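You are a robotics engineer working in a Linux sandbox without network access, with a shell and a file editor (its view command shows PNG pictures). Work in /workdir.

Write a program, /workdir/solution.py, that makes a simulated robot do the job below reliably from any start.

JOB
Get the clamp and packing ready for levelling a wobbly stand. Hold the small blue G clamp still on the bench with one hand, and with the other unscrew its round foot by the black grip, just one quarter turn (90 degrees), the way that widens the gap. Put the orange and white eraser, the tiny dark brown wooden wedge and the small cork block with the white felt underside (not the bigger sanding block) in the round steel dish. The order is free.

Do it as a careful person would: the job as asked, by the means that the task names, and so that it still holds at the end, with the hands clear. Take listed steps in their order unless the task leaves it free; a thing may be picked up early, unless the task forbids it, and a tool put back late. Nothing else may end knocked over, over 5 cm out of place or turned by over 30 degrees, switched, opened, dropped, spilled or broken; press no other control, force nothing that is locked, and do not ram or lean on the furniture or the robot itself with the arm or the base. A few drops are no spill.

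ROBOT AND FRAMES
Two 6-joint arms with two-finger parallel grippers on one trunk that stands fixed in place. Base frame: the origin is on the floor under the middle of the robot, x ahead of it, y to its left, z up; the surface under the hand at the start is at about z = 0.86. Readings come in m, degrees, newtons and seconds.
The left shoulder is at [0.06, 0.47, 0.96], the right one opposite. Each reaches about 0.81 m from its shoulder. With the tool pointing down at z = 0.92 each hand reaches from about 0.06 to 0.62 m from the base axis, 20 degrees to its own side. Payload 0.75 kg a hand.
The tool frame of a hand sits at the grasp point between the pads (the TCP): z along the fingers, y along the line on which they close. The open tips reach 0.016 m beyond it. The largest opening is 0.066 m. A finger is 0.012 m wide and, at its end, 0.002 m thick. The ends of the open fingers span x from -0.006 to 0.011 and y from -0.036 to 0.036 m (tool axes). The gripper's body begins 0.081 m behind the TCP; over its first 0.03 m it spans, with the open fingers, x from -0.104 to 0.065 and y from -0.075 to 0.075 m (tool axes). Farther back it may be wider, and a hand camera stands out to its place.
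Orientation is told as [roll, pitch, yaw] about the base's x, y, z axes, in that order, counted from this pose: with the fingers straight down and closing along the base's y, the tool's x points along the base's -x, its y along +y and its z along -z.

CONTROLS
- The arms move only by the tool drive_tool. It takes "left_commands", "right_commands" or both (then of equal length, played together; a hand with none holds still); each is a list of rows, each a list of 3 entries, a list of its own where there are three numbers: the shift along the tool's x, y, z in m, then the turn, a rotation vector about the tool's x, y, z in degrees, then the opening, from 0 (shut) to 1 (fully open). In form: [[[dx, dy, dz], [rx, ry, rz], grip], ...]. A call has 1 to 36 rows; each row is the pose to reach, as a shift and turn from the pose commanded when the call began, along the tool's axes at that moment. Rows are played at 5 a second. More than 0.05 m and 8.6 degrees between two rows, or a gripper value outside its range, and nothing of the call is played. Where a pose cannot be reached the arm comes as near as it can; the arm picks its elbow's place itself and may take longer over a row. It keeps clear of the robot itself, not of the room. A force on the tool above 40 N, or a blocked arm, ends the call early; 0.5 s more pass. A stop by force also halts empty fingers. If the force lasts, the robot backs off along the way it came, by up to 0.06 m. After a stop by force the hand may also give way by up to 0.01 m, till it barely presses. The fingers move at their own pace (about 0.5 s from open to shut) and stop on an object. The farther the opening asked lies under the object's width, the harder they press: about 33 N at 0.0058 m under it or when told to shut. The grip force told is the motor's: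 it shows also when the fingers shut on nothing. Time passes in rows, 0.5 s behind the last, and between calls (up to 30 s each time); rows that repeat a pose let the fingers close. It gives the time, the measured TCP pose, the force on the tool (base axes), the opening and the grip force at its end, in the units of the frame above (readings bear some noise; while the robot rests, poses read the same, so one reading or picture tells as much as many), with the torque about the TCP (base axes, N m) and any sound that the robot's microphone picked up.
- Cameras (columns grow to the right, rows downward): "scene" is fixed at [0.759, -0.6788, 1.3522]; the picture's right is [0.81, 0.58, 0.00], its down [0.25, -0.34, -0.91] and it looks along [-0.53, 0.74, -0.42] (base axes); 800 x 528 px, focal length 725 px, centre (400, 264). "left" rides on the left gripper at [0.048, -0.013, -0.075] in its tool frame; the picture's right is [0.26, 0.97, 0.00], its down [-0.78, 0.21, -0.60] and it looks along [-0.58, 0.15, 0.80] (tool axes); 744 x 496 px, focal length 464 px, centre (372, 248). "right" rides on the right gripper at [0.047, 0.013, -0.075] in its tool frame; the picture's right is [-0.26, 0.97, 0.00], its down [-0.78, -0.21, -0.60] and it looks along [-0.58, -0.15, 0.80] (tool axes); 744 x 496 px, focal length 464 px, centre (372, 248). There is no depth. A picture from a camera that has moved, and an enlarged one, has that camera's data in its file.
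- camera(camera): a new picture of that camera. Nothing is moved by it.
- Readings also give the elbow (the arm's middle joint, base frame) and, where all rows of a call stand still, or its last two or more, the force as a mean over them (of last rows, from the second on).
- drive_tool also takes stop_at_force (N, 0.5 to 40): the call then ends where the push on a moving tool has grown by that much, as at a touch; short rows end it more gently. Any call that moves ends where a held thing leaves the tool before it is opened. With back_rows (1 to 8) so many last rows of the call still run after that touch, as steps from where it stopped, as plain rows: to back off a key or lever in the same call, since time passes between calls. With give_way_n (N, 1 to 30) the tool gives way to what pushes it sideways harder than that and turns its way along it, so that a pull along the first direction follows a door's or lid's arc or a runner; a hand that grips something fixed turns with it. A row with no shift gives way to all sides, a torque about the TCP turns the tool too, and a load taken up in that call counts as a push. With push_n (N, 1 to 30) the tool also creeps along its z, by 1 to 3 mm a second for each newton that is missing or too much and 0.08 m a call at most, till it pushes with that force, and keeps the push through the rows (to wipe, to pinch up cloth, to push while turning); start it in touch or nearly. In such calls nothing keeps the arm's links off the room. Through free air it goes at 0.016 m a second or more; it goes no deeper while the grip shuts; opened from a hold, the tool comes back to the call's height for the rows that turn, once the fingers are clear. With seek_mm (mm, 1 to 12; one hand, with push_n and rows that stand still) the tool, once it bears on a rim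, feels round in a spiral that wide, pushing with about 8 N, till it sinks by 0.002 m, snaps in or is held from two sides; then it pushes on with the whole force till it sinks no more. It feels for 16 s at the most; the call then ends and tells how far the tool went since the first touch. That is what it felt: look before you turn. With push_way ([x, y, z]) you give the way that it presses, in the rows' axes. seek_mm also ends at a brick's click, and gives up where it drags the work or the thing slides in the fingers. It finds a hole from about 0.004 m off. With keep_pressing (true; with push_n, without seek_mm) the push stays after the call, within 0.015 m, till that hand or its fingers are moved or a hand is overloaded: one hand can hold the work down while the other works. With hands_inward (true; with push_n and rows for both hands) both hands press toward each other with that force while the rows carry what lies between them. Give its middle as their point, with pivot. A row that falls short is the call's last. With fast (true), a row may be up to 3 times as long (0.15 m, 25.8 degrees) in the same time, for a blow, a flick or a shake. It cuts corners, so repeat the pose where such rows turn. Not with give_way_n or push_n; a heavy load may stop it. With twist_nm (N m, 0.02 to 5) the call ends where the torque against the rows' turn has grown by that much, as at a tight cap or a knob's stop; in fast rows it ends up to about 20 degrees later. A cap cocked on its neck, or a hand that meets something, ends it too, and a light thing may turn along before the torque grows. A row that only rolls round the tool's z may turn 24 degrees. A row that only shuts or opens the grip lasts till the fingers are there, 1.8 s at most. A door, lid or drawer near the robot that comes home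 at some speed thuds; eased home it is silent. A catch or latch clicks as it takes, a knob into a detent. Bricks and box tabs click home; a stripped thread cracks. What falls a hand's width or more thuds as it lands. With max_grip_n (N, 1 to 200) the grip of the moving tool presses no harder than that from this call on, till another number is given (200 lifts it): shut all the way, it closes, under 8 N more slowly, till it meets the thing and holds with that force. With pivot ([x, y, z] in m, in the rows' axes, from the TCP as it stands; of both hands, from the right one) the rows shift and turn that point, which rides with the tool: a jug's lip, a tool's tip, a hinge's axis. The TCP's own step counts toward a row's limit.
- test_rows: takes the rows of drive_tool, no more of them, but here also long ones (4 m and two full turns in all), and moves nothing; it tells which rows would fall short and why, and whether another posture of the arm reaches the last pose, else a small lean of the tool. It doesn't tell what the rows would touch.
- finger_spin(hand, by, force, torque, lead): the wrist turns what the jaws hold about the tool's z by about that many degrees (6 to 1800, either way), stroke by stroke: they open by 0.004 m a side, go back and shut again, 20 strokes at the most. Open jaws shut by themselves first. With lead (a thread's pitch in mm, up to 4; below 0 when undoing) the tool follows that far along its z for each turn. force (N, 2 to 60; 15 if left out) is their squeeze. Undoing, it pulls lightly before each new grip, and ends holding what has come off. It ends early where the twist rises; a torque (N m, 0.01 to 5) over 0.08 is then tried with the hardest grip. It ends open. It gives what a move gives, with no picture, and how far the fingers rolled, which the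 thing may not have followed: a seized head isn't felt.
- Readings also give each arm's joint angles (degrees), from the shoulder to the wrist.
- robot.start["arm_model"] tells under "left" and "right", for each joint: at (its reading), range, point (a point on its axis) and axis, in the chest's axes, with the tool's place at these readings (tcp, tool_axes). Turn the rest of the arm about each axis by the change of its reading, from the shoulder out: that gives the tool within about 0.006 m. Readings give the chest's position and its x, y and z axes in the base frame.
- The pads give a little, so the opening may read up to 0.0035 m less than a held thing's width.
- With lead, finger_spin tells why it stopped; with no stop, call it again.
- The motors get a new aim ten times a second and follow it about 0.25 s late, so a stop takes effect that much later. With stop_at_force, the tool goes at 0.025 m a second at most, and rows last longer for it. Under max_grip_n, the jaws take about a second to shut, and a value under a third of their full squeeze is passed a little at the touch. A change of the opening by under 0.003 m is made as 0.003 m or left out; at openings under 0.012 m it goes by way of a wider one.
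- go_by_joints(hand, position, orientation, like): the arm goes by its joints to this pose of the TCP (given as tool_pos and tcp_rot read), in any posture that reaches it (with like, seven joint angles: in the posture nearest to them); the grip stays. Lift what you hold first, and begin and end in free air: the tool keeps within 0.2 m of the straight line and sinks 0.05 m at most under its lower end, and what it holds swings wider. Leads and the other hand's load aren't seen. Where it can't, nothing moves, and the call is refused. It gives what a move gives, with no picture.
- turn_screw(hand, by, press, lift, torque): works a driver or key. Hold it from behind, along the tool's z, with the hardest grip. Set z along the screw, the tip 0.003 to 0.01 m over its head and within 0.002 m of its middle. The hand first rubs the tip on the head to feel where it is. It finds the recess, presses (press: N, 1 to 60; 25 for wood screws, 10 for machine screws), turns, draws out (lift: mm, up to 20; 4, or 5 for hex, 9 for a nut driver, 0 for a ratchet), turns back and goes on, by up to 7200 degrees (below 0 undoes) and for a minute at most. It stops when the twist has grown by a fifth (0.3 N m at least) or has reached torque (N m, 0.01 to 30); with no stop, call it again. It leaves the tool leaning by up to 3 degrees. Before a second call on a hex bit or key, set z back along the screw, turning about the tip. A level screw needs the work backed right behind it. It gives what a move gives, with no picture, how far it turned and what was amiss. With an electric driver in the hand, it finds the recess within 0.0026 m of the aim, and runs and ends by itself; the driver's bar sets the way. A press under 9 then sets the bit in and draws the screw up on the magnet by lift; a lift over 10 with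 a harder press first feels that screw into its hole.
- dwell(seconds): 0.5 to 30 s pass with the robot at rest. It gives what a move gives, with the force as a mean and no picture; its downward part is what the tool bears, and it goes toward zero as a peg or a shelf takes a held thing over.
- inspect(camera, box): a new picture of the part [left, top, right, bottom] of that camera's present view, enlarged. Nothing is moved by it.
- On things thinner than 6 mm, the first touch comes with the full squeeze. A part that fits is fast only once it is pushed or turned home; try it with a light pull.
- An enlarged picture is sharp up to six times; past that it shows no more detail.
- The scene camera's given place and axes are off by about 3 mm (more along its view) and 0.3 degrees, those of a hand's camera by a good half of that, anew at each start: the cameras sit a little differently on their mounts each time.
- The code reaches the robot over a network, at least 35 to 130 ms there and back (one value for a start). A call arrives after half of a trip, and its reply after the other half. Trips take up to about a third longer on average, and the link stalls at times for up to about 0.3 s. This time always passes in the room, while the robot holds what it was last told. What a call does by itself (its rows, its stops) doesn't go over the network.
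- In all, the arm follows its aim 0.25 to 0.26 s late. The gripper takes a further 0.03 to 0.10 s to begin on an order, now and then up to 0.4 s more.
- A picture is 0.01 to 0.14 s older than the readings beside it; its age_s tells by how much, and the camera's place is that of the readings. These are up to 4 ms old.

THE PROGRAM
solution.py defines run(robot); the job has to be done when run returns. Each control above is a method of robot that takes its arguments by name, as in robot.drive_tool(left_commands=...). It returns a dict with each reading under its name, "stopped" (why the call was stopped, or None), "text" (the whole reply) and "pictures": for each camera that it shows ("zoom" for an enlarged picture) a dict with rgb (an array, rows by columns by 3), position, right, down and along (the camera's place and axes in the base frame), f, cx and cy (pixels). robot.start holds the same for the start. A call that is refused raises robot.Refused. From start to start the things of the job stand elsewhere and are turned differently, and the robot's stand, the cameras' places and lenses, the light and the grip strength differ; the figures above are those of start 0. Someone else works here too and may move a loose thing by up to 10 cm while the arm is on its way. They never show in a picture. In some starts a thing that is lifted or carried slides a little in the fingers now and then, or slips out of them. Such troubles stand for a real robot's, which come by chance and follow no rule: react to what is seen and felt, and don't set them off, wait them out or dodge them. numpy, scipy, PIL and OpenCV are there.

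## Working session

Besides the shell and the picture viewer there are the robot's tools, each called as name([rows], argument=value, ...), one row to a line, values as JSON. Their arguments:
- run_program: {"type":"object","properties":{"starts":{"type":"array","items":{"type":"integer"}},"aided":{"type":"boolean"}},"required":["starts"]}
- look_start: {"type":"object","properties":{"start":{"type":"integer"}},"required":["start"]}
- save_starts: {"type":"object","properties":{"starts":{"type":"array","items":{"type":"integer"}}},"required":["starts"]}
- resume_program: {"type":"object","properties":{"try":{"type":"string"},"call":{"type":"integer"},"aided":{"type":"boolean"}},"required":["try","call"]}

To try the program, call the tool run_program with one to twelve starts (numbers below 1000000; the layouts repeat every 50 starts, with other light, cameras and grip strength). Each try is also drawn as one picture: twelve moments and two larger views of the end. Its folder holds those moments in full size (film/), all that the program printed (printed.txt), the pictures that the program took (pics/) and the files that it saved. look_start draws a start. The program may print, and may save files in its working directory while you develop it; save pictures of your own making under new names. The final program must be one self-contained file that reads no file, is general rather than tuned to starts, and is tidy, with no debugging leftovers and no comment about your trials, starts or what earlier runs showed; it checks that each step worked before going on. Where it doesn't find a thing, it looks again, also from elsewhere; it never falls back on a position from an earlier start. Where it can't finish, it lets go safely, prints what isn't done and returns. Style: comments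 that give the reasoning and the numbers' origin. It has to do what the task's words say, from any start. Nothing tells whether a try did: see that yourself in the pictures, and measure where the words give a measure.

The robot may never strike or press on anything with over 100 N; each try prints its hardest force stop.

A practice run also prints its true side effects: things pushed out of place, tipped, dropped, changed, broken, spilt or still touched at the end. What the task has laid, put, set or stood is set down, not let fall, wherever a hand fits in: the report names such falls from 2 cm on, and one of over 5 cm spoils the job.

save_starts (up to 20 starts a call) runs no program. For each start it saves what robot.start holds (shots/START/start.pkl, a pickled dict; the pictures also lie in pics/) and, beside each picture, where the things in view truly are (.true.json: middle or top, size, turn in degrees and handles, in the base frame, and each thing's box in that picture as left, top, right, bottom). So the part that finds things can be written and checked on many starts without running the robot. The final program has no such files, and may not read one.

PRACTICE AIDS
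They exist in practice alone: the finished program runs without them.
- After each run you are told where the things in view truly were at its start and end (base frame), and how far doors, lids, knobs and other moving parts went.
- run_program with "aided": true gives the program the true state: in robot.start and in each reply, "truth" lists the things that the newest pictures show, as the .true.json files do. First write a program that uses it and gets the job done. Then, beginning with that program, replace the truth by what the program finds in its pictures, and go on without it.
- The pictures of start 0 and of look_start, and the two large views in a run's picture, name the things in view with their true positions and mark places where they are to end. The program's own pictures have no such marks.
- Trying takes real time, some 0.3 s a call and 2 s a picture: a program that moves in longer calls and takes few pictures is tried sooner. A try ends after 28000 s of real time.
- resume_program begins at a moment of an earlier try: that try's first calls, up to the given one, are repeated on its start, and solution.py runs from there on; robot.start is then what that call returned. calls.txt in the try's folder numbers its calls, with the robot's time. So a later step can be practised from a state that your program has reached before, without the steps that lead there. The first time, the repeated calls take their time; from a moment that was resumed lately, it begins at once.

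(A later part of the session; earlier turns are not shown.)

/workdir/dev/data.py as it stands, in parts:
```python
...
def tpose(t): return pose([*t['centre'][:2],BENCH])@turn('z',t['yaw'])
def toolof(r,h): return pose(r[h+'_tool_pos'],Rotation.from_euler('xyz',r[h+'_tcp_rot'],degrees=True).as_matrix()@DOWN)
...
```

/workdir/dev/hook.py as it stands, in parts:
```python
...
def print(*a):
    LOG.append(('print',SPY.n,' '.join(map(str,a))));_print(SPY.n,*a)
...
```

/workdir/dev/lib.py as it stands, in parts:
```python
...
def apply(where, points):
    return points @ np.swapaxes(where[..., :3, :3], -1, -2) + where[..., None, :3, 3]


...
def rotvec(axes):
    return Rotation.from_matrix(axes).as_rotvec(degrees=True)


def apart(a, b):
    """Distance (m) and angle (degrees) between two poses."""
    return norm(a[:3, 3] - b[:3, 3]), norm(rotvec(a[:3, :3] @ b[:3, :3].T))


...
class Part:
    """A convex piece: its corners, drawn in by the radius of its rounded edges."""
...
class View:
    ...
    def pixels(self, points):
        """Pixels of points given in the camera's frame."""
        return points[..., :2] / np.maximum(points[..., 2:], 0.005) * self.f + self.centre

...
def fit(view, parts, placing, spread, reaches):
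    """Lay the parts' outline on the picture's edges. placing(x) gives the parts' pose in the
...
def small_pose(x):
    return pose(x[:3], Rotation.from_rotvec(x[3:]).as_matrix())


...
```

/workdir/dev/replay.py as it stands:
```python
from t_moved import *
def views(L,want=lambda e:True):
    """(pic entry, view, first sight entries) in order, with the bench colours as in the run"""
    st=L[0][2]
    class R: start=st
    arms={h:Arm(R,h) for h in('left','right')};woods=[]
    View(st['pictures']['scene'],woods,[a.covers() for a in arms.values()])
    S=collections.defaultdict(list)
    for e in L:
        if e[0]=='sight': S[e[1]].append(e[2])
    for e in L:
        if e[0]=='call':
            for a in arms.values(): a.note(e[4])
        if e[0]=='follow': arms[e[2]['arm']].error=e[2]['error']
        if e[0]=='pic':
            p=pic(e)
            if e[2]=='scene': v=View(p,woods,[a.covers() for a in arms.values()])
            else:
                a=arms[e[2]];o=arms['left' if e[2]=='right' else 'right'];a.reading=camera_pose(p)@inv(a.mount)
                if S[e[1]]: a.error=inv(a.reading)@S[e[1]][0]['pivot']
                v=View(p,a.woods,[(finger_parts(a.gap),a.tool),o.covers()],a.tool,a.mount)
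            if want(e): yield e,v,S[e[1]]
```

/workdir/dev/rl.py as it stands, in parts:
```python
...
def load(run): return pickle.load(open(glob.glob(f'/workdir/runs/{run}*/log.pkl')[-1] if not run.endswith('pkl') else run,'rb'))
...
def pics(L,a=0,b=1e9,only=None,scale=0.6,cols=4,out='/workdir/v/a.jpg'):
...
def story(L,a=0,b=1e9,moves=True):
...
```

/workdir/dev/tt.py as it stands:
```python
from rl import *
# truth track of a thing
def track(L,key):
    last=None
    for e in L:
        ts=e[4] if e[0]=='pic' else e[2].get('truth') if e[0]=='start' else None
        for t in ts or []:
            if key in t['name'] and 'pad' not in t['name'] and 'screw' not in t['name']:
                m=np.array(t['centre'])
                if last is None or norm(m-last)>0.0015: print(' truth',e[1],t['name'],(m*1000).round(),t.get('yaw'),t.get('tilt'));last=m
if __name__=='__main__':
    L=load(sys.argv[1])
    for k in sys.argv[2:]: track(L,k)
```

View /workdir/runs/023_start31/film.png

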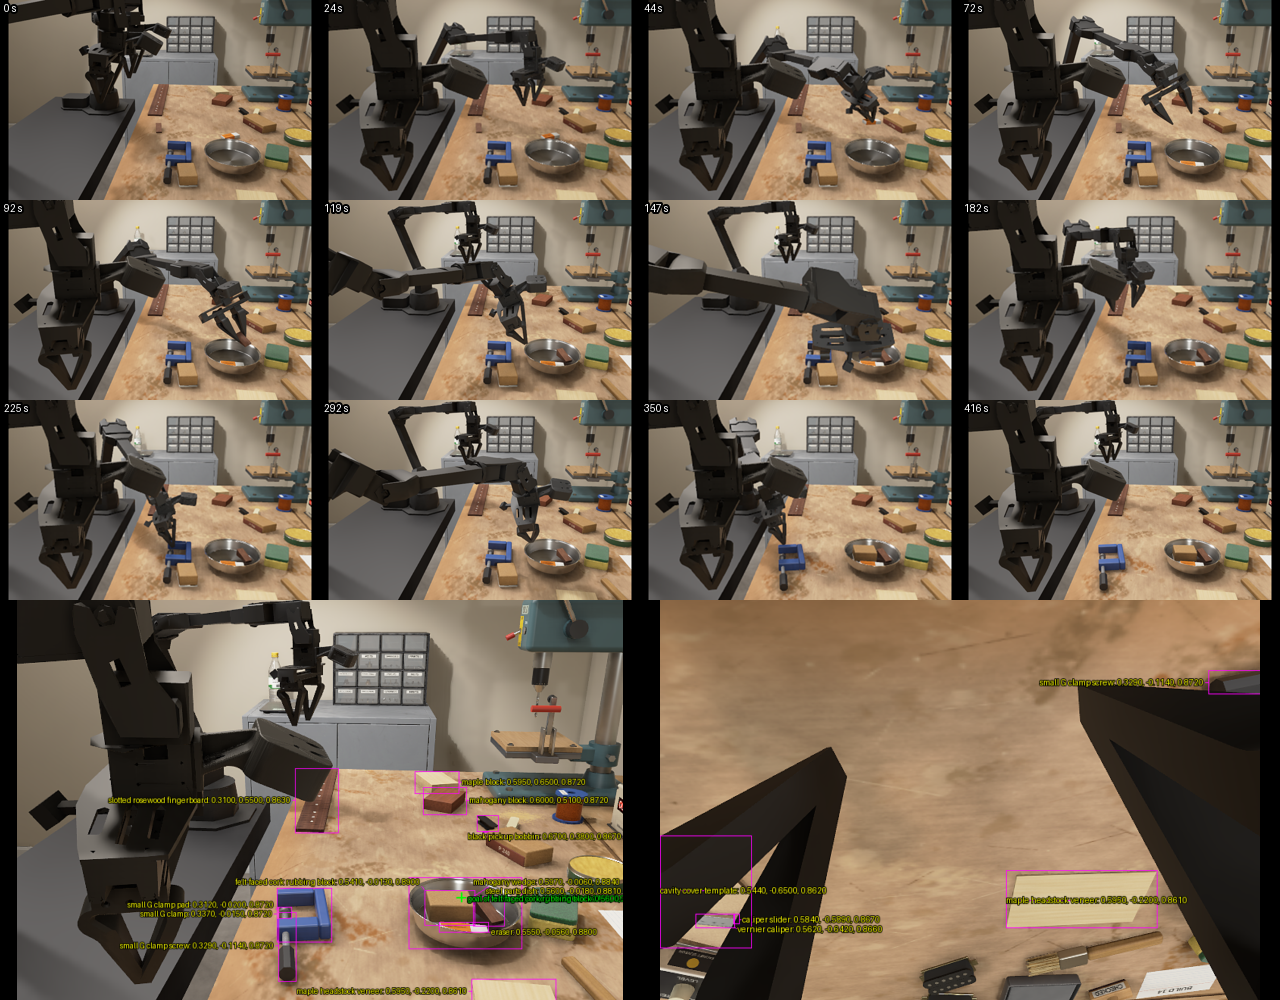

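```bash
cd /workdir/dev; cat rl.py; python -c "
from tt import *
L=load('023_start31')
story(L,60,95)
for e in L:
    if e[0]=='sight' and e[1] in (68,69,108,201) and e[2]['by'] in('locate','align','search','<listcomp>'):
        s=e[2]['s'];print(e[1],e[2]['mat'],e[2]['by'],(e[2]['guess'][:3,3]*1000).round(),'->',(s[0][:3,3]*1000).round(),'yaw',np.degrees(np.arctan2(s[0][1,0],s[0][0,0])).round(),'err',(s[1][:3,3]*1000).round(1),rotvec(s[1][:3,:3]).round(1),'q %.2f v %.2f'%(s[2],s[3]))
" | cut -c1-220 | head -150
```

```text
from data import *
def load(run): return pickle.load(open(glob.glob(f'/workdir/runs/{run}*/log.pkl')[-1] if not run.endswith('pkl') else run,'rb'))
def pic(e):
    p=dict(e[3]);p['rgb']=cv2.imdecode(p['rgb'],1)[...,::-1];return p
MAT={s.material:s for s in SH.values()}
def pics(L,a=0,b=1e9,only=None,scale=0.6,cols=4,out='/workdir/v/a.jpg'):
    ims=[];labs=[]
    for e in L:
        if e[0]=='pic' and a<=e[1]<=b and (only is None or only(e)):
            p=pic(e);im=bgr(p);v=View.__new__(View);v.f=p['f'];v.centre=np.array([p['cx'],p['cy']])-.5;best={}
            for s in L:
                if s[0]=='sight' and s[1]==e[1]:
                    S=Sighting(*s[2]['s']);k=(s[2]['mat'],s[2]['by']=='in_hand')
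                    if k not in best or merit(S)>merit(best[k][0]): best[k]=(S,s[2])
            lab=f'{e[1]} {e[2][0]} '
            for k,(S,d) in best.items():
                if merit(S)>0.25:
                    draw(im,v,MAT[k[0]].parts,inv(d['camera'])@d['pivot']@inv(S.error)@inv(d['pivot'])@S.pose,(0,255,0) if merit(S)>0.6 else (0,0,255));lab+='%s%.2f '%(k[0][:2],merit(S))
            ims.append(im);labs.append(lab)
    mont(ims,out,cols,scale,labs)
def story(L,a=0,b=1e9,moves=True):
    for e in L:
        if not a<=e[1]<=b: continue
        if e[0]=='follow' and moves:
            d=e[2];print(e[1],d['arm'][0],'/'.join(d['by'][-2:]),d['n'],'to',(d['target'][:3,3]*1000).round(0),'err',((d['tool']-d['target'])[:3,3]*1000).round(1),'%.1f'%apart(d['tool'],d['target'])[1])
        if e[0]=='call':
            r=e[4];h='left' if 'left_commands' in e[3] or e[3].get('hand')=='left' else 'right';rows=e[3].get(h+'_commands')
            if r['stopped']: print(e[1],'STOP',r['text'][:700])
            if rows and len(rows)==3 and norm(rows[-1][0])<1e-6: print(e[1],h[0],'grip %.1f -> %.1f'%(rows[0][2]*66,r[h+'_finger_gap']*1000),'F',r[h+'_grasp_force'],r[h+'_wrist_force'])
        if e[0]=='note': print(e[1],*e[2],{k:(round(float(v),2) if np.ndim(v)==0 and v is not None else v if v is None else (v[:3,3]*1000).round().tolist()) for k,v in e[3].items()})
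        if e[0] in('print','refused'): print(e[1],*e[2:])
        if e[0]=='grip_angle': print(e[1],'angle',e[2]['angle'],'truth',e[2]['truth'])
if __name__=='__main__':
    L=load(sys.argv[1]);a,b=map(int,sys.argv[2:4]) if len(sys.argv)>2 else (0,1e9)
    story(L,a,b);pics(L,a,b)
60 l hover/swing 5 to [ 471.   48. 1006.] err [ 0.7  0.5 -1.5] 0.1
61 in dish cork block {'merit': 0.0, 'due': 0.0, 'at': None}
61 in dish wedge {'merit': 1.08, 'due': 1.0, 'at': [600.0, -1.0, 873.0]}
61 in dish eraser {'merit': 0.61, 'due': 1.0, 'at': [559.0, -52.0, 873.0]}
62 l park/swing 18 to [ 290.  400. 1080.] err [-0.9 -0.5 -0.8] 0.5
63 r hover/swing 14 to [ 398. -117. 1023.] err [-0.5 -0.7 -2.5] 0.3
64 place cork block {'cost': 0.06, 'lying': [543.0, -5.0, 874.0], 'dish': [561.0, -14.0, 860.0]}
65 r pack/swing 10 to [478.  -4. 970.] err [-1.2  0.5 -3.8] 0.8
66 in dish cork block {'merit': 0.0, 'due': 0.0, 'at': None}
66 in dish wedge {'merit': 1.12, 'due': 1.0, 'at': [599.0, -0.0, 874.0]}
66 in dish eraser {'merit': 0.41, 'due': 1.0, 'at': [537.0, -51.0, 874.0]}
67 scene dish {'merit': 0.94, 'visible': 0.94, 'at': [563.0, -20.0, 860.0]}
68 r approach/swing 25 to [ 460. -163.  944.] err [ 0.8 -1.9 -0.4] 0.4
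69 the cork block has moved
70 r rise/straight 1 to [ 459. -166.  960.] err [ 1.5 -1.1  1.7] 0.3
71 r hover/swing 14 to [ 475.  -68. 1015.] err [-1.9 -0.7 -0.1] 0.2
72 in dish cork block {'merit': 0.0, 'due': 0.0, 'at': None}
72 in dish wedge {'merit': 1.1, 'due': 1.0, 'at': [599.0, -3.0, 874.0]}
72 in dish eraser {'merit': 0.42, 'due': 1.0, 'at': [557.0, -51.0, 873.0]}
73 r hover/swing 5 to [ 387. -160. 1023.] err [ 0.3 -0.2 -1.1] 0.4
74 place cork block {'cost': 0.19, 'lying': [542.0, -7.0, 874.0], 'dish': [560.0, -16.0, 860.0]}
75 r pack/swing 10 to [478.  -6. 970.] err [-3.1 -0.  -5.3] 0.9
76 in dish cork block {'merit': 0.0, 'due': 0.0, 'at': None}
76 in dish wedge {'merit': 1.1, 'due': 1.0, 'at': [598.0, -2.0, 874.0]}
76 in dish eraser {'merit': 0.46, 'due': 1.0, 'at': [536.0, -52.0, 874.0]}
77 scene dish {'merit': 0.94, 'visible': 0.94, 'at': [563.0, -20.0, 860.0]}
78 r approach/swing 25 to [ 462. -168.  944.] err [0.4 0.1 1.7] 0.7
79 the cork block has moved
80 r rise/straight 1 to [ 462. -168.  960.] err [3.4 0.5 2.8] 0.8
81 r hover/swing 14 to [ 474.  -70. 1015.] err [ 2.  -0.7  0.8] 0.3
82 in dish cork block {'merit': 0.0, 'due': 0.0, 'at': None}
82 in dish wedge {'merit': 1.1, 'due': 1.0, 'at': [599.0, -3.0, 874.0]}
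82 in dish eraser {'merit': 0.42, 'due': 1.0, 'at': [557.0, -51.0, 873.0]}
83 r hover/swing 5 to [ 389. -162. 1023.] err [ 2.   1.7 -2.4] 0.5
85 r hover/swing 3 to [ 410. -127. 1023.] err [-0.5 -1.8 -1.2] 0.3
86 place cork block {'cost': 0.18, 'lying': [542.0, -7.0, 874.0], 'dish': [560.0, -16.0, 860.0]}
87 r pack/swing 10 to [477.  -6. 970.] err [-1.9  1.6 -3.1] 0.8
88 in dish cork block {'merit': 0.0, 'due': 0.0, 'at': None}
88 in dish wedge {'merit': 1.09, 'due': 1.0, 'at': [598.0, -3.0, 874.0]}
88 in dish eraser {'merit': 0.43, 'due': 1.0, 'at': [536.0, -53.0, 874.0]}
89 scene dish {'merit': 0.93, 'visible': 0.94, 'at': [563.0, -20.0, 860.0]}
90 r approach/swing 25 to [ 460. -165.  944.] err [-0.3  0.1 -0.1] 0.4
91 the cork block has moved
92 r rise/straight 1 to [ 459. -165.  960.] err [ 1.4 -0.1  2.2] 0.2
93 r hover/swing 14 to [ 474.  -70. 1015.] err [-0.8 -1.3  0.2] 0.5
94 in dish cork block {'merit': 0.0, 'due': 0.0, 'at': None}
94 in dish wedge {'merit': 1.09, 'due': 1.0, 'at': [599.0, -3.0, 874.0]}
94 in dish eraser {'merit': 0.42, 'due': 1.0, 'at': [558.0, -51.0, 873.0]}
95 r park/swing 17 to [ 290. -400. 1080.] err [-0.3  0.3 -1.4] 0.2
69 cork locate [ 452. -107.  860.] -> [ 451. -107.  860.] yaw 97.0 err [ 0. -0.  0.] [0. 0. 0.] q 0.00 v 0.93
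69 cork locate [ 452. -107.  860.] -> [ 431. -144.  860.] yaw 98.0 err [-1.  -0.4 -0.6] [-0.1 -0.9  0.3] q 0.57 v 0.52
69 cork locate [ 470. -107.  860.] -> [ 471. -133.  860.] yaw 108.0 err [-0.6 -0.  -0.3] [ 0.  -0.4  0. ] q 0.03 v 0.65
69 cork locate [461. -91. 860.] -> [ 472. -129.  860.] yaw 107.0 err [-1.   0.1 -0.4] [-0.1 -0.6  0. ] q 0.03 v 0.69
69 cork locate [443. -91. 860.] -> [ 435. -111.  860.] yaw 96.0 err [-0.4 -0.1 -0.1] [ 0.  -0.2  0.1] q 0.11 v 0.76
69 cork locate [ 434. -107.  860.] -> [ 431. -142.  860.] yaw 97.0 err [-1.4 -0.1 -1.2] [-0.5 -1.8  0.5] q 0.54 v 0.56
69 cork locate [ 443. -122.  860.] -> [ 431. -143.  860.] yaw 97.0 err [-1.2 -0.2 -1.2] [-0.4 -1.7  0.5] q 0.54 v 0.56
69 cork locate [ 461. -122.  860.] -> [ 459. -139.  860.] yaw 100.0 err [-0.4 -0.1 -0.2] [ 0.  -0.2  0. ] q 0.07 v 0.50
69 cork search [ 433. -135.  860.] -> [ 428. -124.  860.] yaw 97.0 err [-3.5 -0.1 -5.4] [-1.4 -3.9  0.9] q 0.50 v 0.57
69 cork search [ 433. -135.  860.] -> [ 428. -124.  860.] yaw -83.0 err [-3.5 -0.1 -5.4] [-1.4 -3.9  0.9] q 0.50 v 0.57
69 cork search [ 435. -135.  860.] -> [ 428. -122.  860.] yaw 96.0 err [-3.8 -0.1 -5.8] [-1.5 -4.1  1.1] q 0.47 v 0.57
69 cork search [609. 417. 882.] -> [607. 414. 882.] yaw 150.0 err [-0.1 -0.  -0.2] [ 0.4 -0.9 -0.1] q 0.07 v 1.00
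69 cork search [628. 473. 890.] -> [629. 472. 890.] yaw 75.0 err [-0.   0.  -0.1] [ 0.1 -0.3 -0.1] q 0.03 v 1.00
69 cork search [614. 415. 882.] -> [614. 412. 882.] yaw 166.0 err [-0.2  0.  -0.2] [ 0.3 -1.  -0.3] q 0.07 v 1.00
69 cork search [546.  -6. 890.] -> [534. -26. 890.] yaw 26.0 err [-0.9 -0.2 -0.9] [ 1.  -1.5 -0.7] q 0.18 v 0.59
69 cork search [549. -10. 890.] -> [540. -35. 890.] yaw 47.0 err [-0.9 -0.2 -0.7] [ 0.7 -1.3 -0.6] q 0.21 v 0.55
69 cork search [557. -15. 882.] -> [562. -12. 882.] yaw 157.0 err [0.1 0.1 0.2] [-0.2  0.3  0. ] q 0.25 v 0.27
108 blue locate [420.  17. 860.] -> [416.  26. 860.] yaw -88.0 err [ 0.2 -0.1  0.2] [-0.1  0.3  0.2] q 0.10 v 0.89
108 blue locate [420.  17. 860.] -> [413.   1. 860.] yaw -89.0 err [-1.3  0.3 -2.4] [ 0.3 -5.9 -0.9] q 0.32 v 0.85
108 blue locate [438.  17. 860.] -> [427.   3. 860.] yaw -81.0 err [-0.4 -0.1 -0.5] [ 0.1 -1.   0. ] q 0.09 v 0.96
108 blue locate [429.  33. 860.] -> [416.  28. 860.] yaw -88.0 err [-0.1 -0.2  0. ] [0.  0.  0.2] q 0.11 v 0.89
108 blue locate [411.  33. 860.] -> [397.  26. 860.] yaw -83.0 err [-0.1 -0.2  0. ] [0.3 0.1 0.2] q 0.08 v 0.91
108 blue locate [402.  17. 860.] -> [401.  13. 860.] yaw -84.0 err [-0.6  0.2 -1.1] [ 0.1 -2.  -0.3] q 0.14 v 0.93
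108 blue locate [411.   2. 860.] -> [412.  21. 860.] yaw -89.0 err [-1.6  0.6 -4.1] [ 0.3 -7.6 -1.3] q 0.25 v 0.95
108 blue locate [429.   2. 860.] -> [409.  -0. 860.] yaw -84.0 err [-0.2 -0.2 -0.3] [ 0.4 -0.6  0.1] q 0.13 v 0.89
108 blue search [383. -37. 860.] -> [383. -38. 860.] yaw -170.0 err [-0.1  0.  -0.3] [-0.1 -0.2 -0. ] q 0.19 v 0.73
108 blue search [419.  26. 860.] -> [419.  26. 860.] yaw -91.0 err [ 0.1 -0.   0.3] [-0.1  0.4  0.1] q 0.09 v 0.90
108 blue search [384. -36. 860.] -> [384. -37. 860.] yaw -176.0 err [-0.  0. -0.] [ 0.1 -0.3 -0. ] q 0.24 v 0.67
201 blue locate [341. -13. 860.] -> [339. -23. 860.] yaw -78.0 err [ 0.7 -0.3  1.7] [0.2 2.2 0.3] q 0.08 v 0.90
201 blue locate [341. -13. 860.] -> [330. -26. 860.] yaw -76.0 err [-1.8  0.3 -3.4] [-0.2 -6.4 -0.6] q 0.33 v 0.84
201 blue locate [359. -13. 860.] -> [363.  -1. 860.] yaw -79.0 err [0.2 0.1 0.2] [-0.1  0.3  0. ] q 0.04 v 0.91
201 blue locate [350.   3. 860.] -> [369.   9. 860.] yaw -90.0 err [0.1 0.3 0.1] [-0.3  0.2 -0.3] q 0.02 v 0.96
201 blue locate [332.   3. 860.] -> [329.  13. 860.] yaw -77.0 err [ 0.2 -0.   0.2] [-0.1  0.4  0.1] q 0.14 v 0.83
201 blue locate [323. -13. 860.] -> [317. -17. 860.] yaw -73.0 err [-0.1 -0.1 -0.2] [ 0.1 -0.2  0.1] q 0.13 v 0.93
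201 blue locate [332. -28. 860.] -> [330. -22. 860.] yaw -77.0 err [-1.7  0.5 -3.8] [-0.  -7.2 -1. ] q 0.34 v 0.88
201 blue locate [350. -28. 860.] -> [323. -35. 860.] yaw -72.0 err [-0.1 -0.4 -0.2] [ 0.3 -0.2  0.3] q 0.11 v 0.82
201 blue search [316. -79. 860.] -> [313. -78. 860.] yaw -158.0 err [-0.  -0.  -0.2] [-0.2 -0.1  0. ] q 0.18 v 0.77
201 blue search [312. -70. 860.] -> [314. -73. 860.] yaw -165.0 err [-0.1  0.  -0.1] [ 0.  -0.4 -0.1] q 0.36 v 0.71
201 blue search [186. 168. 860.] -> [186. 168. 860.] yaw 45.0 err [0. 0. 0.] [-0.  0. -0.] q 0.00 v 0.25
```

```bash
cd /workdir/dev; python -c "
from tt import *
L=load('023_start31')
pics(L,0,1e9,only=lambda e:e[1] in (63,64,66,69,108,201),scale=0.8,cols=3)
for e in L:
    if e[0]=='follow' and e[2]['arm']=='right' and 60<e[1]<110: print(e[1],(e[2]['error'][:3,3]*1000).round(1),rotvec(e[2]['error'][:3,:3]).round(1), 'joints', [c[4]['right_joint angles'] for c in L if c[0]=='call' and c[1]==e[1]])
"
```

```text
63 [0. 0. 0.] [0. 0. 0.] joints [[46.1, 37.1, 0.0, 42.6, 0.3, 110.6, 1.8]]
65 [ 0.1  0.2 -0.4] [-0.5  0.  -0.1] joints [[54.9, 38.5, 0.0, 57.1, -25.5, 58.4, 64.2]]
68 [ 0.1  0.2 -0.4] [-0.5  0.  -0.1] joints [[24.9, 23.4, 0.0, 86.9, 37.5, 62.8, -88.2]]
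70 [ 0.1  0.2 -0.4] [-0.5  0.  -0.1] joints [[24.8, 22.4, 0.0, 84.8, 36.2, 65.6, -86.1]]
71 [0. 0. 0.] [0. 0. 0.] joints [[44.3, 37.1, 0.0, 44.3, -0.4, 83.9, 1.9]]
73 [0. 0. 0.] [0. 0. 0.] joints [[43.3, 26.7, 0.0, 60.1, 0.4, 103.6, 2.1]]
75 [ 0.7 -0.1 -0.9] [-0.2  0.1  0.1] joints [[55.0, 37.9, 0.0, 58.4, -25.9, 57.8, 64.9]]
78 [ 0.7 -0.1 -0.9] [-0.2  0.1  0.1] joints [[24.6, 24.0, 0.0, 85.5, 37.0, 64.5, -89.1]]
80 [ 0.7 -0.1 -0.9] [-0.2  0.1  0.1] joints [[24.6, 23.1, 0.0, 83.4, 36.0, 66.3, -87.6]]
81 [0. 0. 0.] [0. 0. 0.] joints [[43.8, 37.2, 0.0, 44.1, 0.0, 83.7, 1.4]]
83 [0. 0. 0.] [0. 0. 0.] joints [[42.9, 26.6, 0.0, 60.4, 0.6, 102.7, 2.1]]
85 [0. 0. 0.] [0. 0. 0.] joints [[44.2, 37.3, 0.0, 42.1, 0.4, 110.9, 2.1]]
87 [ 0.3 -0.  -1.5] [-0.3  0.2 -0. ] joints [[55.1, 38.1, 0.0, 57.9, -26.3, 58.0, 64.7]]
90 [ 0.3 -0.  -1.5] [-0.3  0.2 -0. ] joints [[25.0, 23.5, 0.0, 87.0, 37.6, 62.8, -88.2]]
92 [ 0.3 -0.  -1.5] [-0.3  0.2 -0. ] joints [[25.0, 22.4, 0.0, 85.0, 36.5, 65.2, -86.3]]
93 [0. 0. 0.] [0. 0. 0.] joints [[44.1, 36.9, 0.0, 44.6, -0.3, 84.0, 2.0]]
95 [0. 0. 0.] [0. 0. 0.] joints [[16.9, -22.4, 0.0, 108.9, 0.2, 93.6, 1.9]]
106 [0. 0. 0.] [0. 0. 0.] joints [[32.9, 17.9, 0.0, 83.5, 25.9, 72.6, -63.2]]
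107 [0. 0. 0.] [0. 0. 0.] joints [[33.1, 20.1, 0.0, 88.3, 27.2, 66.5, -66.2]]
109 [0. 0. 0.] [0. 0. 0.] joints [[33.2, 19.2, 0.0, 86.6, 26.6, 68.5, -64.9]]
```

View /workdir/v/a.jpg

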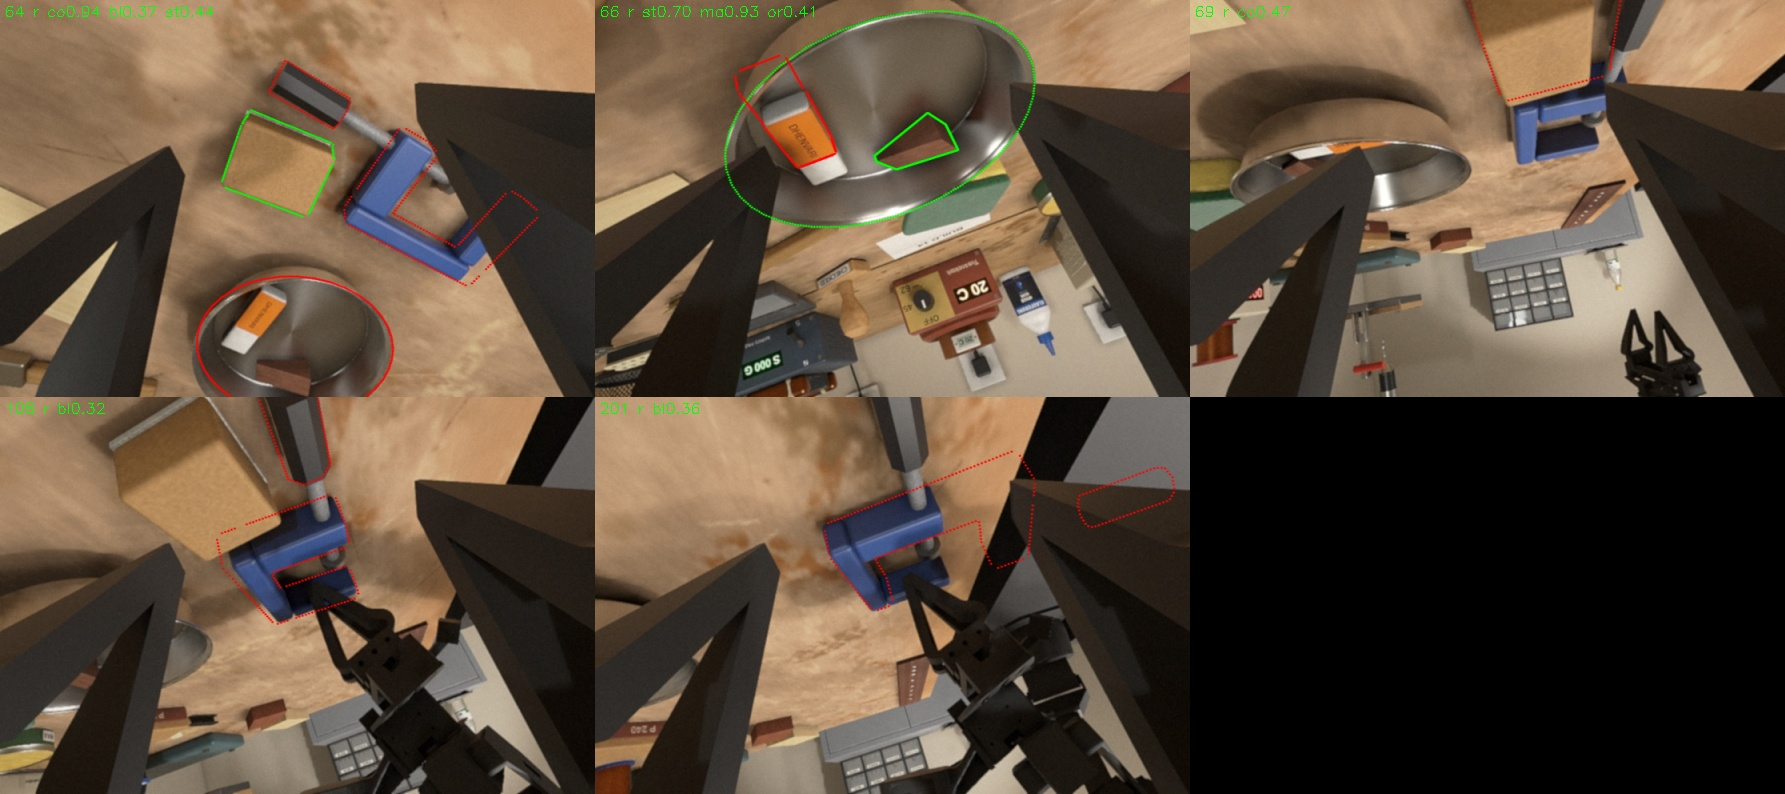

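```bash
cd /workdir/dev; cat data.py; cat t_loc.py; python -c "
from tt import *
L=load('023_start31')
e=[e for e in L if e[0]=='pic' and e[1]==108][0]
print(e[3].keys()); 
for t in e[4]: print(t)
"
```

```text
import sys,glob,pickle,json;sys.path.insert(0,'/workdir/dev')
from lib import *
from mont import mont
np.set_printoptions(suppress=True,linewidth=200,precision=3)
SH={'small G clamp':CLAMP,'steel parts dish':DISH,'eraser':ERASER,'mahogany wedge':WEDGE,'felt-faced cork rubbing block':BLOCK}
def tpose(t): return pose([*t['centre'][:2],BENCH])@turn('z',t['yaw'])
def toolof(r,h): return pose(r[h+'_tool_pos'],Rotation.from_euler('xyz',r[h+'_tcp_rot'],degrees=True).as_matrix()@DOWN)
def shot(s):
    T={}
    for c in ('scene','left','right'):
        for t in json.load(open(f'/workdir/shots/{s}/pics/000_{c}.true.json'))['things']: T[t['name']]=t
    return pickle.load(open(f'/workdir/shots/{s}/start.pkl','rb')),T
def draw(im,v,parts,M,col=(0,255,0)):
    p,n,r,m=outline(v,parts,M,300);q=apply(M,p);u=v.pixels(q)+n*(r*v.f/q[:,2])[:,None]
    for a in u:
        if 0<=a[0]<im.shape[1]-1 and 0<=a[1]<im.shape[0]-1: cv2.circle(im,(int(a[0]*16),int(a[1]*16)),12,col,-1,cv2.LINE_AA,4)
def bgr(p): return np.ascontiguousarray(p['rgb'][...,::-1])
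def sharemap(v):
    col=dict(blue=(255,0,0),black=(120,0,120),orange=(0,140,255),white=(255,255,255),mahogany=(0,0,255),cork=(0,255,0),steel=(120,120,0))
    return np.clip(sum(v.share(k)[...,None]*np.array(c) for k,c in col.items()),0,255).astype(np.uint8)
from replay import *
import lib
from multiprocessing import Pool
if len(sys.argv)>2: lib.COLOURS.update(json.load(open(sys.argv[2])))
def one(d):
    L=pickle.load(open(d+'/log.pkl','rb'));out=[];T={t['name']:t for t in L[0][2]['truth']};J=Job.__new__(Job)
    for e,v,S in views(L):
        T.update({t['name']:t for t in e[4]})
        if not S or S[0]['by']!='locate': continue
        m=S[0]['mat'];th=Thing(MAT[m],S[0]['guess']);J.dish=th if m=='steel' else Thing(DISH,tpose(T[NAME['steel']]))
        known='align' in e[5];t=T[NAME[m]];s=J.locate(v,th,known)
        out.append(dict(run=d[14:],n=e[1],m=m,known=known,g=norm(th.pose[:2,3]-t['centre'][:2]),up=t['foot_top_z'][0]>0.865,s=None if s is None else tuple(s),err=None if s is None else norm(s.pose[:2,3]-t['centre'][:2]),
           yaw=None if s is None or m=='steel' else abs((np.degrees(np.arctan2(*s.pose[1::-1,0]))-t['yaw']+90)%180-90)))
    return out
if __name__=='__main__':
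    with Pool(2) as p: R=sum(p.map(one,sorted(glob.glob(f'/workdir/runs/{sys.argv[1]}_*')),1),[])
    pickle.dump(R,open('loc.pkl','wb'))
    for known in(False,True):
      for m in NAME:
        A=[r for r in R if r['m']==m and r['known']==known and r['g']<0.03 and not r['up']];F=[r for r in A if r['s']]
        if F: print('align' if known else 'over',m,len(A),'missed',len(A)-len(F),'quality',np.percentile([r['s'][2] for r in F],[0,5,25,50]).round(2),'err',np.percentile([r['err']*1000 for r in F],[50,90,100]).round(1))
    print('missed',[(r['run'][2:].replace('start',''),r['n'],r['m'][:2]) for r in R if r['g']<0.03 and not r['s']])
    print('wrong',[(r['run'][2:].replace('start',''),r['n'],r['m'][:2],int(r['err']*1000),int(r['yaw'] or 0),round(r['s'][2],2)) for r in R if r['s'] and (r['err']>0.025 or (r['yaw'] or 0)>10)])
    print('moved: found',sum(r['g']>=0.03 and bool(r['s']) for r in R),'of',sum(r['g']>=0.03 for r in R))
dict_keys(['position', 'right', 'down', 'along', 'f', 'cx', 'cy', 'age_s', 'rgb'])
{'name': 'small G clamp', 'centre': [0.415, 0.012, 0.872], 'size': [0.108, 0.072, 0.024], 'yaw': -90.0, 'tilt': 0, 'foot_top_z': [0.86, 0.884]}
{'name': 'small G clamp screw', 'centre': [0.39, -0.084, 0.872], 'handles': [[0.39, -0.104, 0.872]], 'moves': 'turns', 'axis': [-0.01, -1.0, 0.0], 'pivot': [0.39, 0.014, 0.872], 'now': 0.0, 'shut_open': [-4320.0, 2880.0]}
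{'name': 'eraser', 'centre': [0.556, -0.055, 0.88], 'size': [0.062, 0.022, 0.012], 'yaw': -3.0, 'tilt': 0, 'foot_top_z': [0.874, 0.886]}
{'name': 'steel parts dish', 'centre': [0.56, -0.018, 0.881], 'size': [0.15, 0.146, 0.042], 'yaw': -89.0, 'tilt': 0, 'foot_top_z': [0.86, 0.902]}
{'name': 'mahogany wedge', 'centre': [0.597, -0.006, 0.884], 'size': [0.044, 0.02, 0.02], 'yaw': -64.0, 'tilt': 0, 'foot_top_z': [0.874, 0.894]}
{'name': 'felt-faced cork rubbing block', 'centre': [0.438, -0.101, 0.876], 'size': [0.06, 0.045, 0.032], 'yaw': -82.0, 'tilt': 0, 'foot_top_z': [0.86, 0.892]}
{'name': 'small G clamp pad', 'centre': [0.39, 0.011, 0.872], 'moves': 'slides', 'axis': [-0.01, -1.0, 0.0], 'now': 0.0, 'shut_open': [-0.036, 0.024]}
{'name': 'maple headstock veneer', 'centre': [0.595, -0.22, 0.861], 'size': [0.17, 0.09, 0.003], 'yaw': -93.0, 'tilt': 0, 'foot_top_z': [0.86, 0.863]}
{'name': 'sponge', 'centre': [0.69, 0.01, 0.876], 'corners': [[0.729, 0.039, 0.871], [0.677, 0.056, 0.881], [0.651, -0.019, 0.881], [0.703, -0.037, 0.881]], 'top_z': 0.892}
{'name': 'glue brush', 'centre': [0.7, -0.18, 0.867], 'size': [0.189, 0.028, 0.014], 'yaw': -77.0, 'tilt': 1, 'foot_top_z': [0.859, 0.875]}
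{'name': 'sanding block', 'centre': [0.7, 0.25, 0.875], 'size': [0.11, 0.062, 0.03], 'yaw': -63.0, 'tilt': 0, 'foot_top_z': [0.86, 0.89]}
{'name': 'open wax tin', 'centre': [0.805, 0.15, 0.872], 'size': [0.095, 0.095, 0.025], 'yaw': -104.0, 'tilt': 0, 'foot_top_z': [0.86, 0.885]}
{'name': 'build card', 'centre': [0.81, -0.01, 0.86], 'size': [0.127, 0.076, 0.0], 'yaw': -87.0, 'tilt': 0, 'foot_top_z': [0.86, 0.86]}
{'name': 'black pickup bobbin', 'centre': [0.67, 0.38, 0.867], 'size': [0.068, 0.018, 0.014], 'yaw': -74.0, 'tilt': 0, 'foot_top_z': [0.86, 0.874]}
{'name': 'cream pickup bobbin', 'centre': [0.72, 0.375, 0.867], 'size': [0.068, 0.018, 0.014], 'yaw': -111.0, 'tilt': 0, 'foot_top_z': [0.86, 0.874]}
```

```bash
cd /workdir/dev; cat replay.py; cat > t_err.py <<'E'
from replay import *
from multiprocessing import Pool
def true_err(v,T,guess_err=np.eye(4)):
    """joint fit of all things on the bench at their true poses"""
    parts=[]
    for n,sh in SH.items():
        t=T.get(n)
        if t is None or t.get('tilt',0)>3 or t['foot_top_z'][0]>0.862: continue
        W=tpose(t);c=apply(inv(v.camera)@W,sh.corners)
        if c[:,2].min()<0.03 or norm(c.mean(0))>0.3: continue
        px=v.pixels(c.mean(0))
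        if not(-50<px[0]<800 and -80<px[1]<520): continue
        for p in sh.parts:
            q=Part(p.material,apply(W,p.corners)*1000,p.rounding*1000);parts.append(q)
    if not parts: return None
    mount=inv(v.camera)@v.pivot;best=None
    for st in [np.zeros(6)]+[np.r_[0,0,0,a*np.eye(3)[k]] for k in range(3) for a in(-.12,.12)]+[np.r_[a*np.eye(3)[k],0,0,0] for k in range(3) for a in(-.012,.012)]:
        pl=lambda x:mount@inv(small_pose(x+st))@inv(v.pivot)
        x,on,vis=fit(v,parts,pl,np.r_[[.02]*3,[.2]*3],(60,45,30,20,12,8,5,4))
        if best is None or on>best[1]: best=(x+st,on,vis,len(parts))
        if on>0.8: break
    return best
def one(d):
    L=pickle.load(open(d+'/log.pkl','rb'));out=[];T={t['name']:t for t in L[0][2]['truth']};J={}
    calls={e[1]:e for e in L if e[0]=='call'};last=None
    for e,v,S in views(L):
        T.update({t['name']:t for t in e[4]})
        if e[2]=='scene' or 'in_hand' in e[5] or not S: continue
        r=calls[max(k for k in calls if k<e[1])][4];h=e[2];reading=toolof(r,h)
        if last is not None and last[0]==h and apart(reading,last[1])[0]<0.002: continue
        last=(h,reading)
        b=true_err(v,{t['name']:t for t in e[4]})
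        if b is None: continue
        tool=v.pivot@small_pose(b[0]);E=inv(reading)@tool
        out.append(dict(run=d[14:],n=e[1],h=h,q=np.array(r[h+'_joint angles']),reading=reading,E=E,used=inv(reading)@v.pivot,on=b[1],vis=b[2],np=b[3],by=e[5][-3:]))
    return out
if __name__=='__main__':
    with Pool(2) as p: R=sum(p.map(one,sorted(sum([glob.glob(f'/workdir/runs/{a}*') for a in sys.argv[2:]],[])),1),[])
    pickle.dump(R,open(sys.argv[1],'wb'))
    if len(R)<80:
        for r in R: print(r['n'],r['h'][0],r['q'][[0,1,3,4,5,6]].round(),'tool',(r['E'][:3,3]*1000).round(1),rotvec(r['E'][:3,:3]).round(1),'base',((r['reading']@r['E']-r['reading'])[:3,3]*1000).round(),'on %.2f'%r['on'],r['np'])
E
nproc; time python t_err.py e31.pkl 023_start31
```

```text
from t_moved import *
def views(L,want=lambda e:True):
    """(pic entry, view, first sight entries) in order, with the bench colours as in the run"""
    st=L[0][2]
    class R: start=st
    arms={h:Arm(R,h) for h in('left','right')};woods=[]
    View(st['pictures']['scene'],woods,[a.covers() for a in arms.values()])
    S=collections.defaultdict(list)
    for e in L:
        if e[0]=='sight': S[e[1]].append(e[2])
    for e in L:
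        if e[0]=='call':
            for a in arms.values(): a.note(e[4])
        if e[0]=='follow': arms[e[2]['arm']].error=e[2]['error']
        if e[0]=='pic':
            p=pic(e)
            if e[2]=='scene': v=View(p,woods,[a.covers() for a in arms.values()])
            else:
                a=arms[e[2]];o=arms['left' if e[2]=='right' else 'right'];a.reading=camera_pose(p)@inv(a.mount)
                if S[e[1]]: a.error=inv(a.reading)@S[e[1]][0]['pivot']
                v=View(p,a.woods,[(finger_parts(a.gap),a.tool),o.covers()],a.tool,a.mount)
            if want(e): yield e,v,S[e[1]]
2
5 r [ 46.  37.  43.   0. 110.   2.] tool [ 5.5 -1.9 -1.1] [-6.3  0.5 -2.3] base [-2. -5.  2.] on 0.79 6
8 l [48.  8. 91.  0. 91.  2.] tool [-4.4 -0.3 -3.5] [3.  0.5 1.3] base [ 3. -4.  3.] on 0.99 1
10 l [46. 38. 46. -1. 76.  1.] tool [-2.6 -2.6 -2.4] [ 0.8 -0.6  1.4] base [-1. -3.  3.] on 0.94 6
12 l [34. 38. 45. -0. 92.  2.] tool [-0.6 -0.9 -1.2] [ 1.5 -0.9  1.9] base [-0. -1.  1.] on 0.94 4
14 l [ 54.  41.  54. -20.  50.  64.] tool [ 1.   1.3 -3.7] [2.8 1.2 3.4] base [-3.  2.  2.] on 0.89 4
17 l [ 48.  43.  54. -35.  77.  84.] tool [ 3.5  0.8 -0.3] [2.  0.4 1.5] base [-3. -1. -2.] on 0.87 3
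20 l [ 45.  48.  51. -36.  74.  83.] tool [ 3.  -0.2 -0.5] [1.7 0.4 1.6] base [-2. -2. -1.] on 0.85 3
34 l [46. 36. 50. -1. 75.  2.] tool [-2.5 -3.6 -1.8] [ 0.7 -0.8  1.2] base [-1. -4.  3.] on 0.95 3
36 l [47.  7. 92.  0. 91.  3.] tool [-5.3 -0.4 -3.9] [3.1 0.9 1.2] base [ 4. -4.  3.] on 1.00 1
38 l [ 41.  30.  73.  -5.  37. -26.] tool [ 5.1 -3.2  1.1] [-1.8 -3.8  0.8] base [-3.  2. -5.] on 0.50 1
41 l [ 22.  -7. 131.  44.  46. -88.] tool [-0.5  0.7 -6.2] [-1.6  0.3  0.2] base [0. 3. 5.] on 0.99 1
44 l [ 29.   1. 129.  48.  38. -90.] tool [ 0.   1.  -4.1] [-1.9  0.6  0.6] base [1. 2. 3.] on 0.89 1
61 l [46. 35. 50. -0. 74.  2.] tool [-2.2 -2.1 -2.6] [ 1.1 -0.7  1.4] base [-1. -2.  3.] on 0.92 3
64 r [ 46.  37.  43.   0. 111.   2.] tool [ 7.1  0.1 -1.2] [-5.6  0.1 -2.2] base [-5. -5.  2.] on 0.80 6
66 r [ 55.  38.  57. -26.  58.  64.] tool [-1.7 -9.6  8.1] [1.4 4.5 5.7] base [ 6. -8. -7.] on 0.90 1
69 r [ 25.  23.  87.  38.  63. -88.] tool [ -4.1  -9.1 -14.2] [-0.6 -6.1  1.9] base [ 9. -4. 14.] on 0.78 7
72 r [44. 37. 44. -0. 84.  2.] tool [ 1.9 -3.7 -1.2] [-6.2  1.1  1.1] base [ 1. -4.  1.] on 0.93 1
74 r [ 43.  27.  60.   0. 104.   2.] tool [ 3.5  0.8 -0.9] [-6.6  0.9 -1.5] base [-3. -2.  2.] on 0.80 6
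76 r [ 55.  38.  58. -26.  58.  65.] tool [ -1.8 -10.    8.1] [1.4 4.4 5.5] base [ 6. -9. -7.] on 0.88 1
79 r [ 25.  24.  86.  37.  64. -89.] tool [ -4.   -8.8 -14.3] [-0.4 -6.3  1.8] base [ 9. -3. 14.] on 0.79 7
82 r [44. 37. 44.  0. 84.  1.] tool [ 1.4 -3.8 -1.3] [-6.2  1.   1.1] base [ 1. -4.  1.] on 0.91 1
84 r [ 43.  27.  60.   1. 103.   2.] tool [ 3.9  1.2 -0.6] [-6.4  0.7 -1.4] base [-4. -2.  1.] on 0.80 6
86 r [ 44.  37.  42.   0. 111.   2.] tool [ 6.7 -0.6 -2.3] [-5.7  0.3 -2.2] base [-4. -5.  3.] on 0.79 6
88 r [ 55.  38.  58. -26.  58.  65.] tool [-1.6 -9.5  8.4] [1.7 4.4 6.1] base [ 6. -8. -7.] on 0.88 1
91 r [ 25.  24.  87.  38.  63. -88.] tool [ -4.3  -9.2 -14.2] [-0.5 -6.1  1.9] base [10. -3. 14.] on 0.78 7
94 r [44. 37. 45. -0. 84.  2.] tool [ 1.8 -2.7 -1. ] [-6.1  1.   1.5] base [ 0. -3.  1.] on 0.90 1
97 l [53. 34. 51. -0. 96.  2.] tool [-4.2 -3.2 -6. ] [1.4 0.9 1. ] base [ 0. -5.  6.] on 0.93 4
99 l [ 58.  27.  75. -18.  69.  65.] tool [ 3.1 -4.4 -2.7] [0.4 0.3 1.3] base [-4. -4.  2.] on 0.89 5
102 l [ 56.  30.  77. -18.  63.  65.] tool [ 2.8 -3.8 -2.9] [-0.1  0.6  1.2] base [-3. -4.  2.] on 0.92 5
108 r [ 33.  20.  88.  27.  66. -66.] tool [ -4.5  -2.5 -10.6] [-2.1 -5.4  1.7] base [ 4. -0. 11.] on 0.78 7
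114 l [ 54.  38.  48. -15.  74.  38.] tool [-0.2  0.2 -1.6] [ 2.1 -0.1  2.4] base [-0.  0.  2.] on 0.93 1
116 l [56. 38. 42.  0. 99. 29.] tool [ 2.3 -8.6 -0.5] [ 0.  -1.2  1.2] base [-6. -7.  0.] on 0.93 6
118 l [ 60.  24.  79. -18.  68.  66.] tool [ 3.9 -4.6 -2.8] [0.3 0.3 1. ] base [-5. -5.  1.] on 0.85 5
121 l [ 58.  29.  79. -19.  63.  66.] tool [ 3.5 -4.4 -3. ] [-0.1  0.5  1. ] base [-4. -4.  2.] on 0.84 5
130 r [ 33.  20.  87.  27.  67. -65.] tool [ -4.2  -2.6 -10.3] [-2.2 -5.6  1.6] base [ 4. -0. 11.] on 0.80 7
136 l [ 37.  39.  44.  10.  80. -32.] tool [-1.9 -1.7  1.3] [-0.3 -1.9  0.9] base [-1. -3. -1.] on 0.90 5
138 l [ 51.  42.  36.  -2. 107. -26.] tool [-2.8 -2.  -3.5] [ 0.7 -0.7  1.9] base [-1. -4.  3.] on 0.91 5
140 l [ 60.  25.  78. -18.  69.  66.] tool [ 4.5 -3.8 -1.3] [ 0.9 -0.7  1.2] base [-5. -4. -0.] on 0.84 4
143 l [ 58.  29.  79. -18.  63.  65.] tool [ 3.  -3.6 -2.2] [0.3 0.5 1.1] base [-4. -4.  1.] on 0.88 5
149 r [ 33.  20.  89.  27.  66. -66.] tool [ -4.2  -2.4 -10. ] [-1.9 -5.7  1.7] base [ 4. -0. 10.] on 0.79 7
154 l [46. 35. 50. -1. 74.  2.] tool [-2.5 -1.8 -2.3] [ 1.  -0.6  1.5] base [-0. -2.  3.] on 0.96 3
157 r [ 43.  27.  60.   1. 104.   2.] tool [ 3.5  0.2 -0.2] [-6.9  0.8 -1.5] base [-3. -2.  1.] on 0.80 6
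159 r [46. 38. 55. -0. 60. 47.] tool [-4.4 -1.7  0.8] [-0.8  1.8  8.2] base [ 5. -2.  0.] on 0.95 1
162 r [ 39.  34.  60.   4.  83. -60.] tool [ 2.7  1.5 -3.8] [-3.7 -5.2  0.4] base [-1. -3.  3.] on 0.81 7
165 r [ 42.  35.  66.   4.  76. -58.] tool [ 3.3  0.8 -3.4] [-3.9 -5.1  1.3] base [-0. -4.  3.] on 0.81 7
179 r [44. 38. 44. -0. 84.  2.] tool [ 1.5 -3.9 -1.5] [-6.2  1.2  1.1] base [ 1. -4.  1.] on 0.90 1
182 l [53. 33. 52. -0. 95.  2.] tool [-4.4 -4.  -7. ] [1.3 1.  0.5] base [-0. -6.  7.] on 0.91 4
184 l [ 60.  24.  79. -18.  68.  64.] tool [-2.5 -3.3  3.3] [1.3 0.1 0.8] base [ 3. -3. -2.] on 0.94 1
186 l [46. 35. 51. -1. 74.  2.] tool [-2.2 -2.8 -2.3] [ 1.  -0.6  0.5] base [-1. -3.  3.] on 0.94 1
188 l [ 59.  39.  41.   0. 105.   2.] tool [-1.2 -2.5 -1.2] [ 1.3 -1.   2. ] base [-1. -2.  1.] on 0.90 4
190 l [ 70.  29.  71. -19.  78.  86.] tool [ 4.9 -4.5 -2.8] [-0.2  0.3  1.8] base [-4. -6.  1.] on 0.84 4
193 l [ 68.  31.  76. -20.  71.  86.] tool [ 3.6 -3.9 -3. ] [-0.7  1.6  1.6] base [-4. -5.  2.] on 0.88 4
201 r [ 33.  13.  98.  28.  69. -78.] tool [ -4.3  -3.7 -15. ] [-1.6 -5.8  1.4] base [ 6. -1. 15.] on 0.83 4
206 l [ 55.  38.  47. -15.  74.  38.] tool [ 0.2  0.6 -2.1] [ 2.3 -0.1  2.8] base [-1.  1.  2.] on 0.91 1
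208 l [ 63.  41.  37.   2. 107.  29.] tool [-2.2 -4.5 -1.6] [1.3 0.5 1.4] base [-1. -5.  1.] on 0.90 4
210 l [ 70.  27.  75. -20.  76.  85.] tool [ 4.8 -4.7 -3.5] [-0.4  0.6  1.5] base [-5. -6.  2.] on 0.91 4
213 l [ 67.  29.  78. -21.  69.  86.] tool [ 3.7 -3.8 -3.3] [-0.8  1.5  1.3] base [-4. -5.  2.] on 0.89 4
222 r [ 34.  13.  99.  28.  68. -76.] tool [ -3.8  -3.2 -15.4] [-1.6 -5.6  1.4] base [ 6. -2. 15.] on 0.85 4
228 l [ 38.  39.  44.  10.  80. -31.] tool [-2.7 -1.4 -1.2] [ 0.4 -1.4  0.5] base [-1. -3.  2.] on 0.91 1
real	0m6.753s
user	0m6.760s
sys	0m0.151s
```

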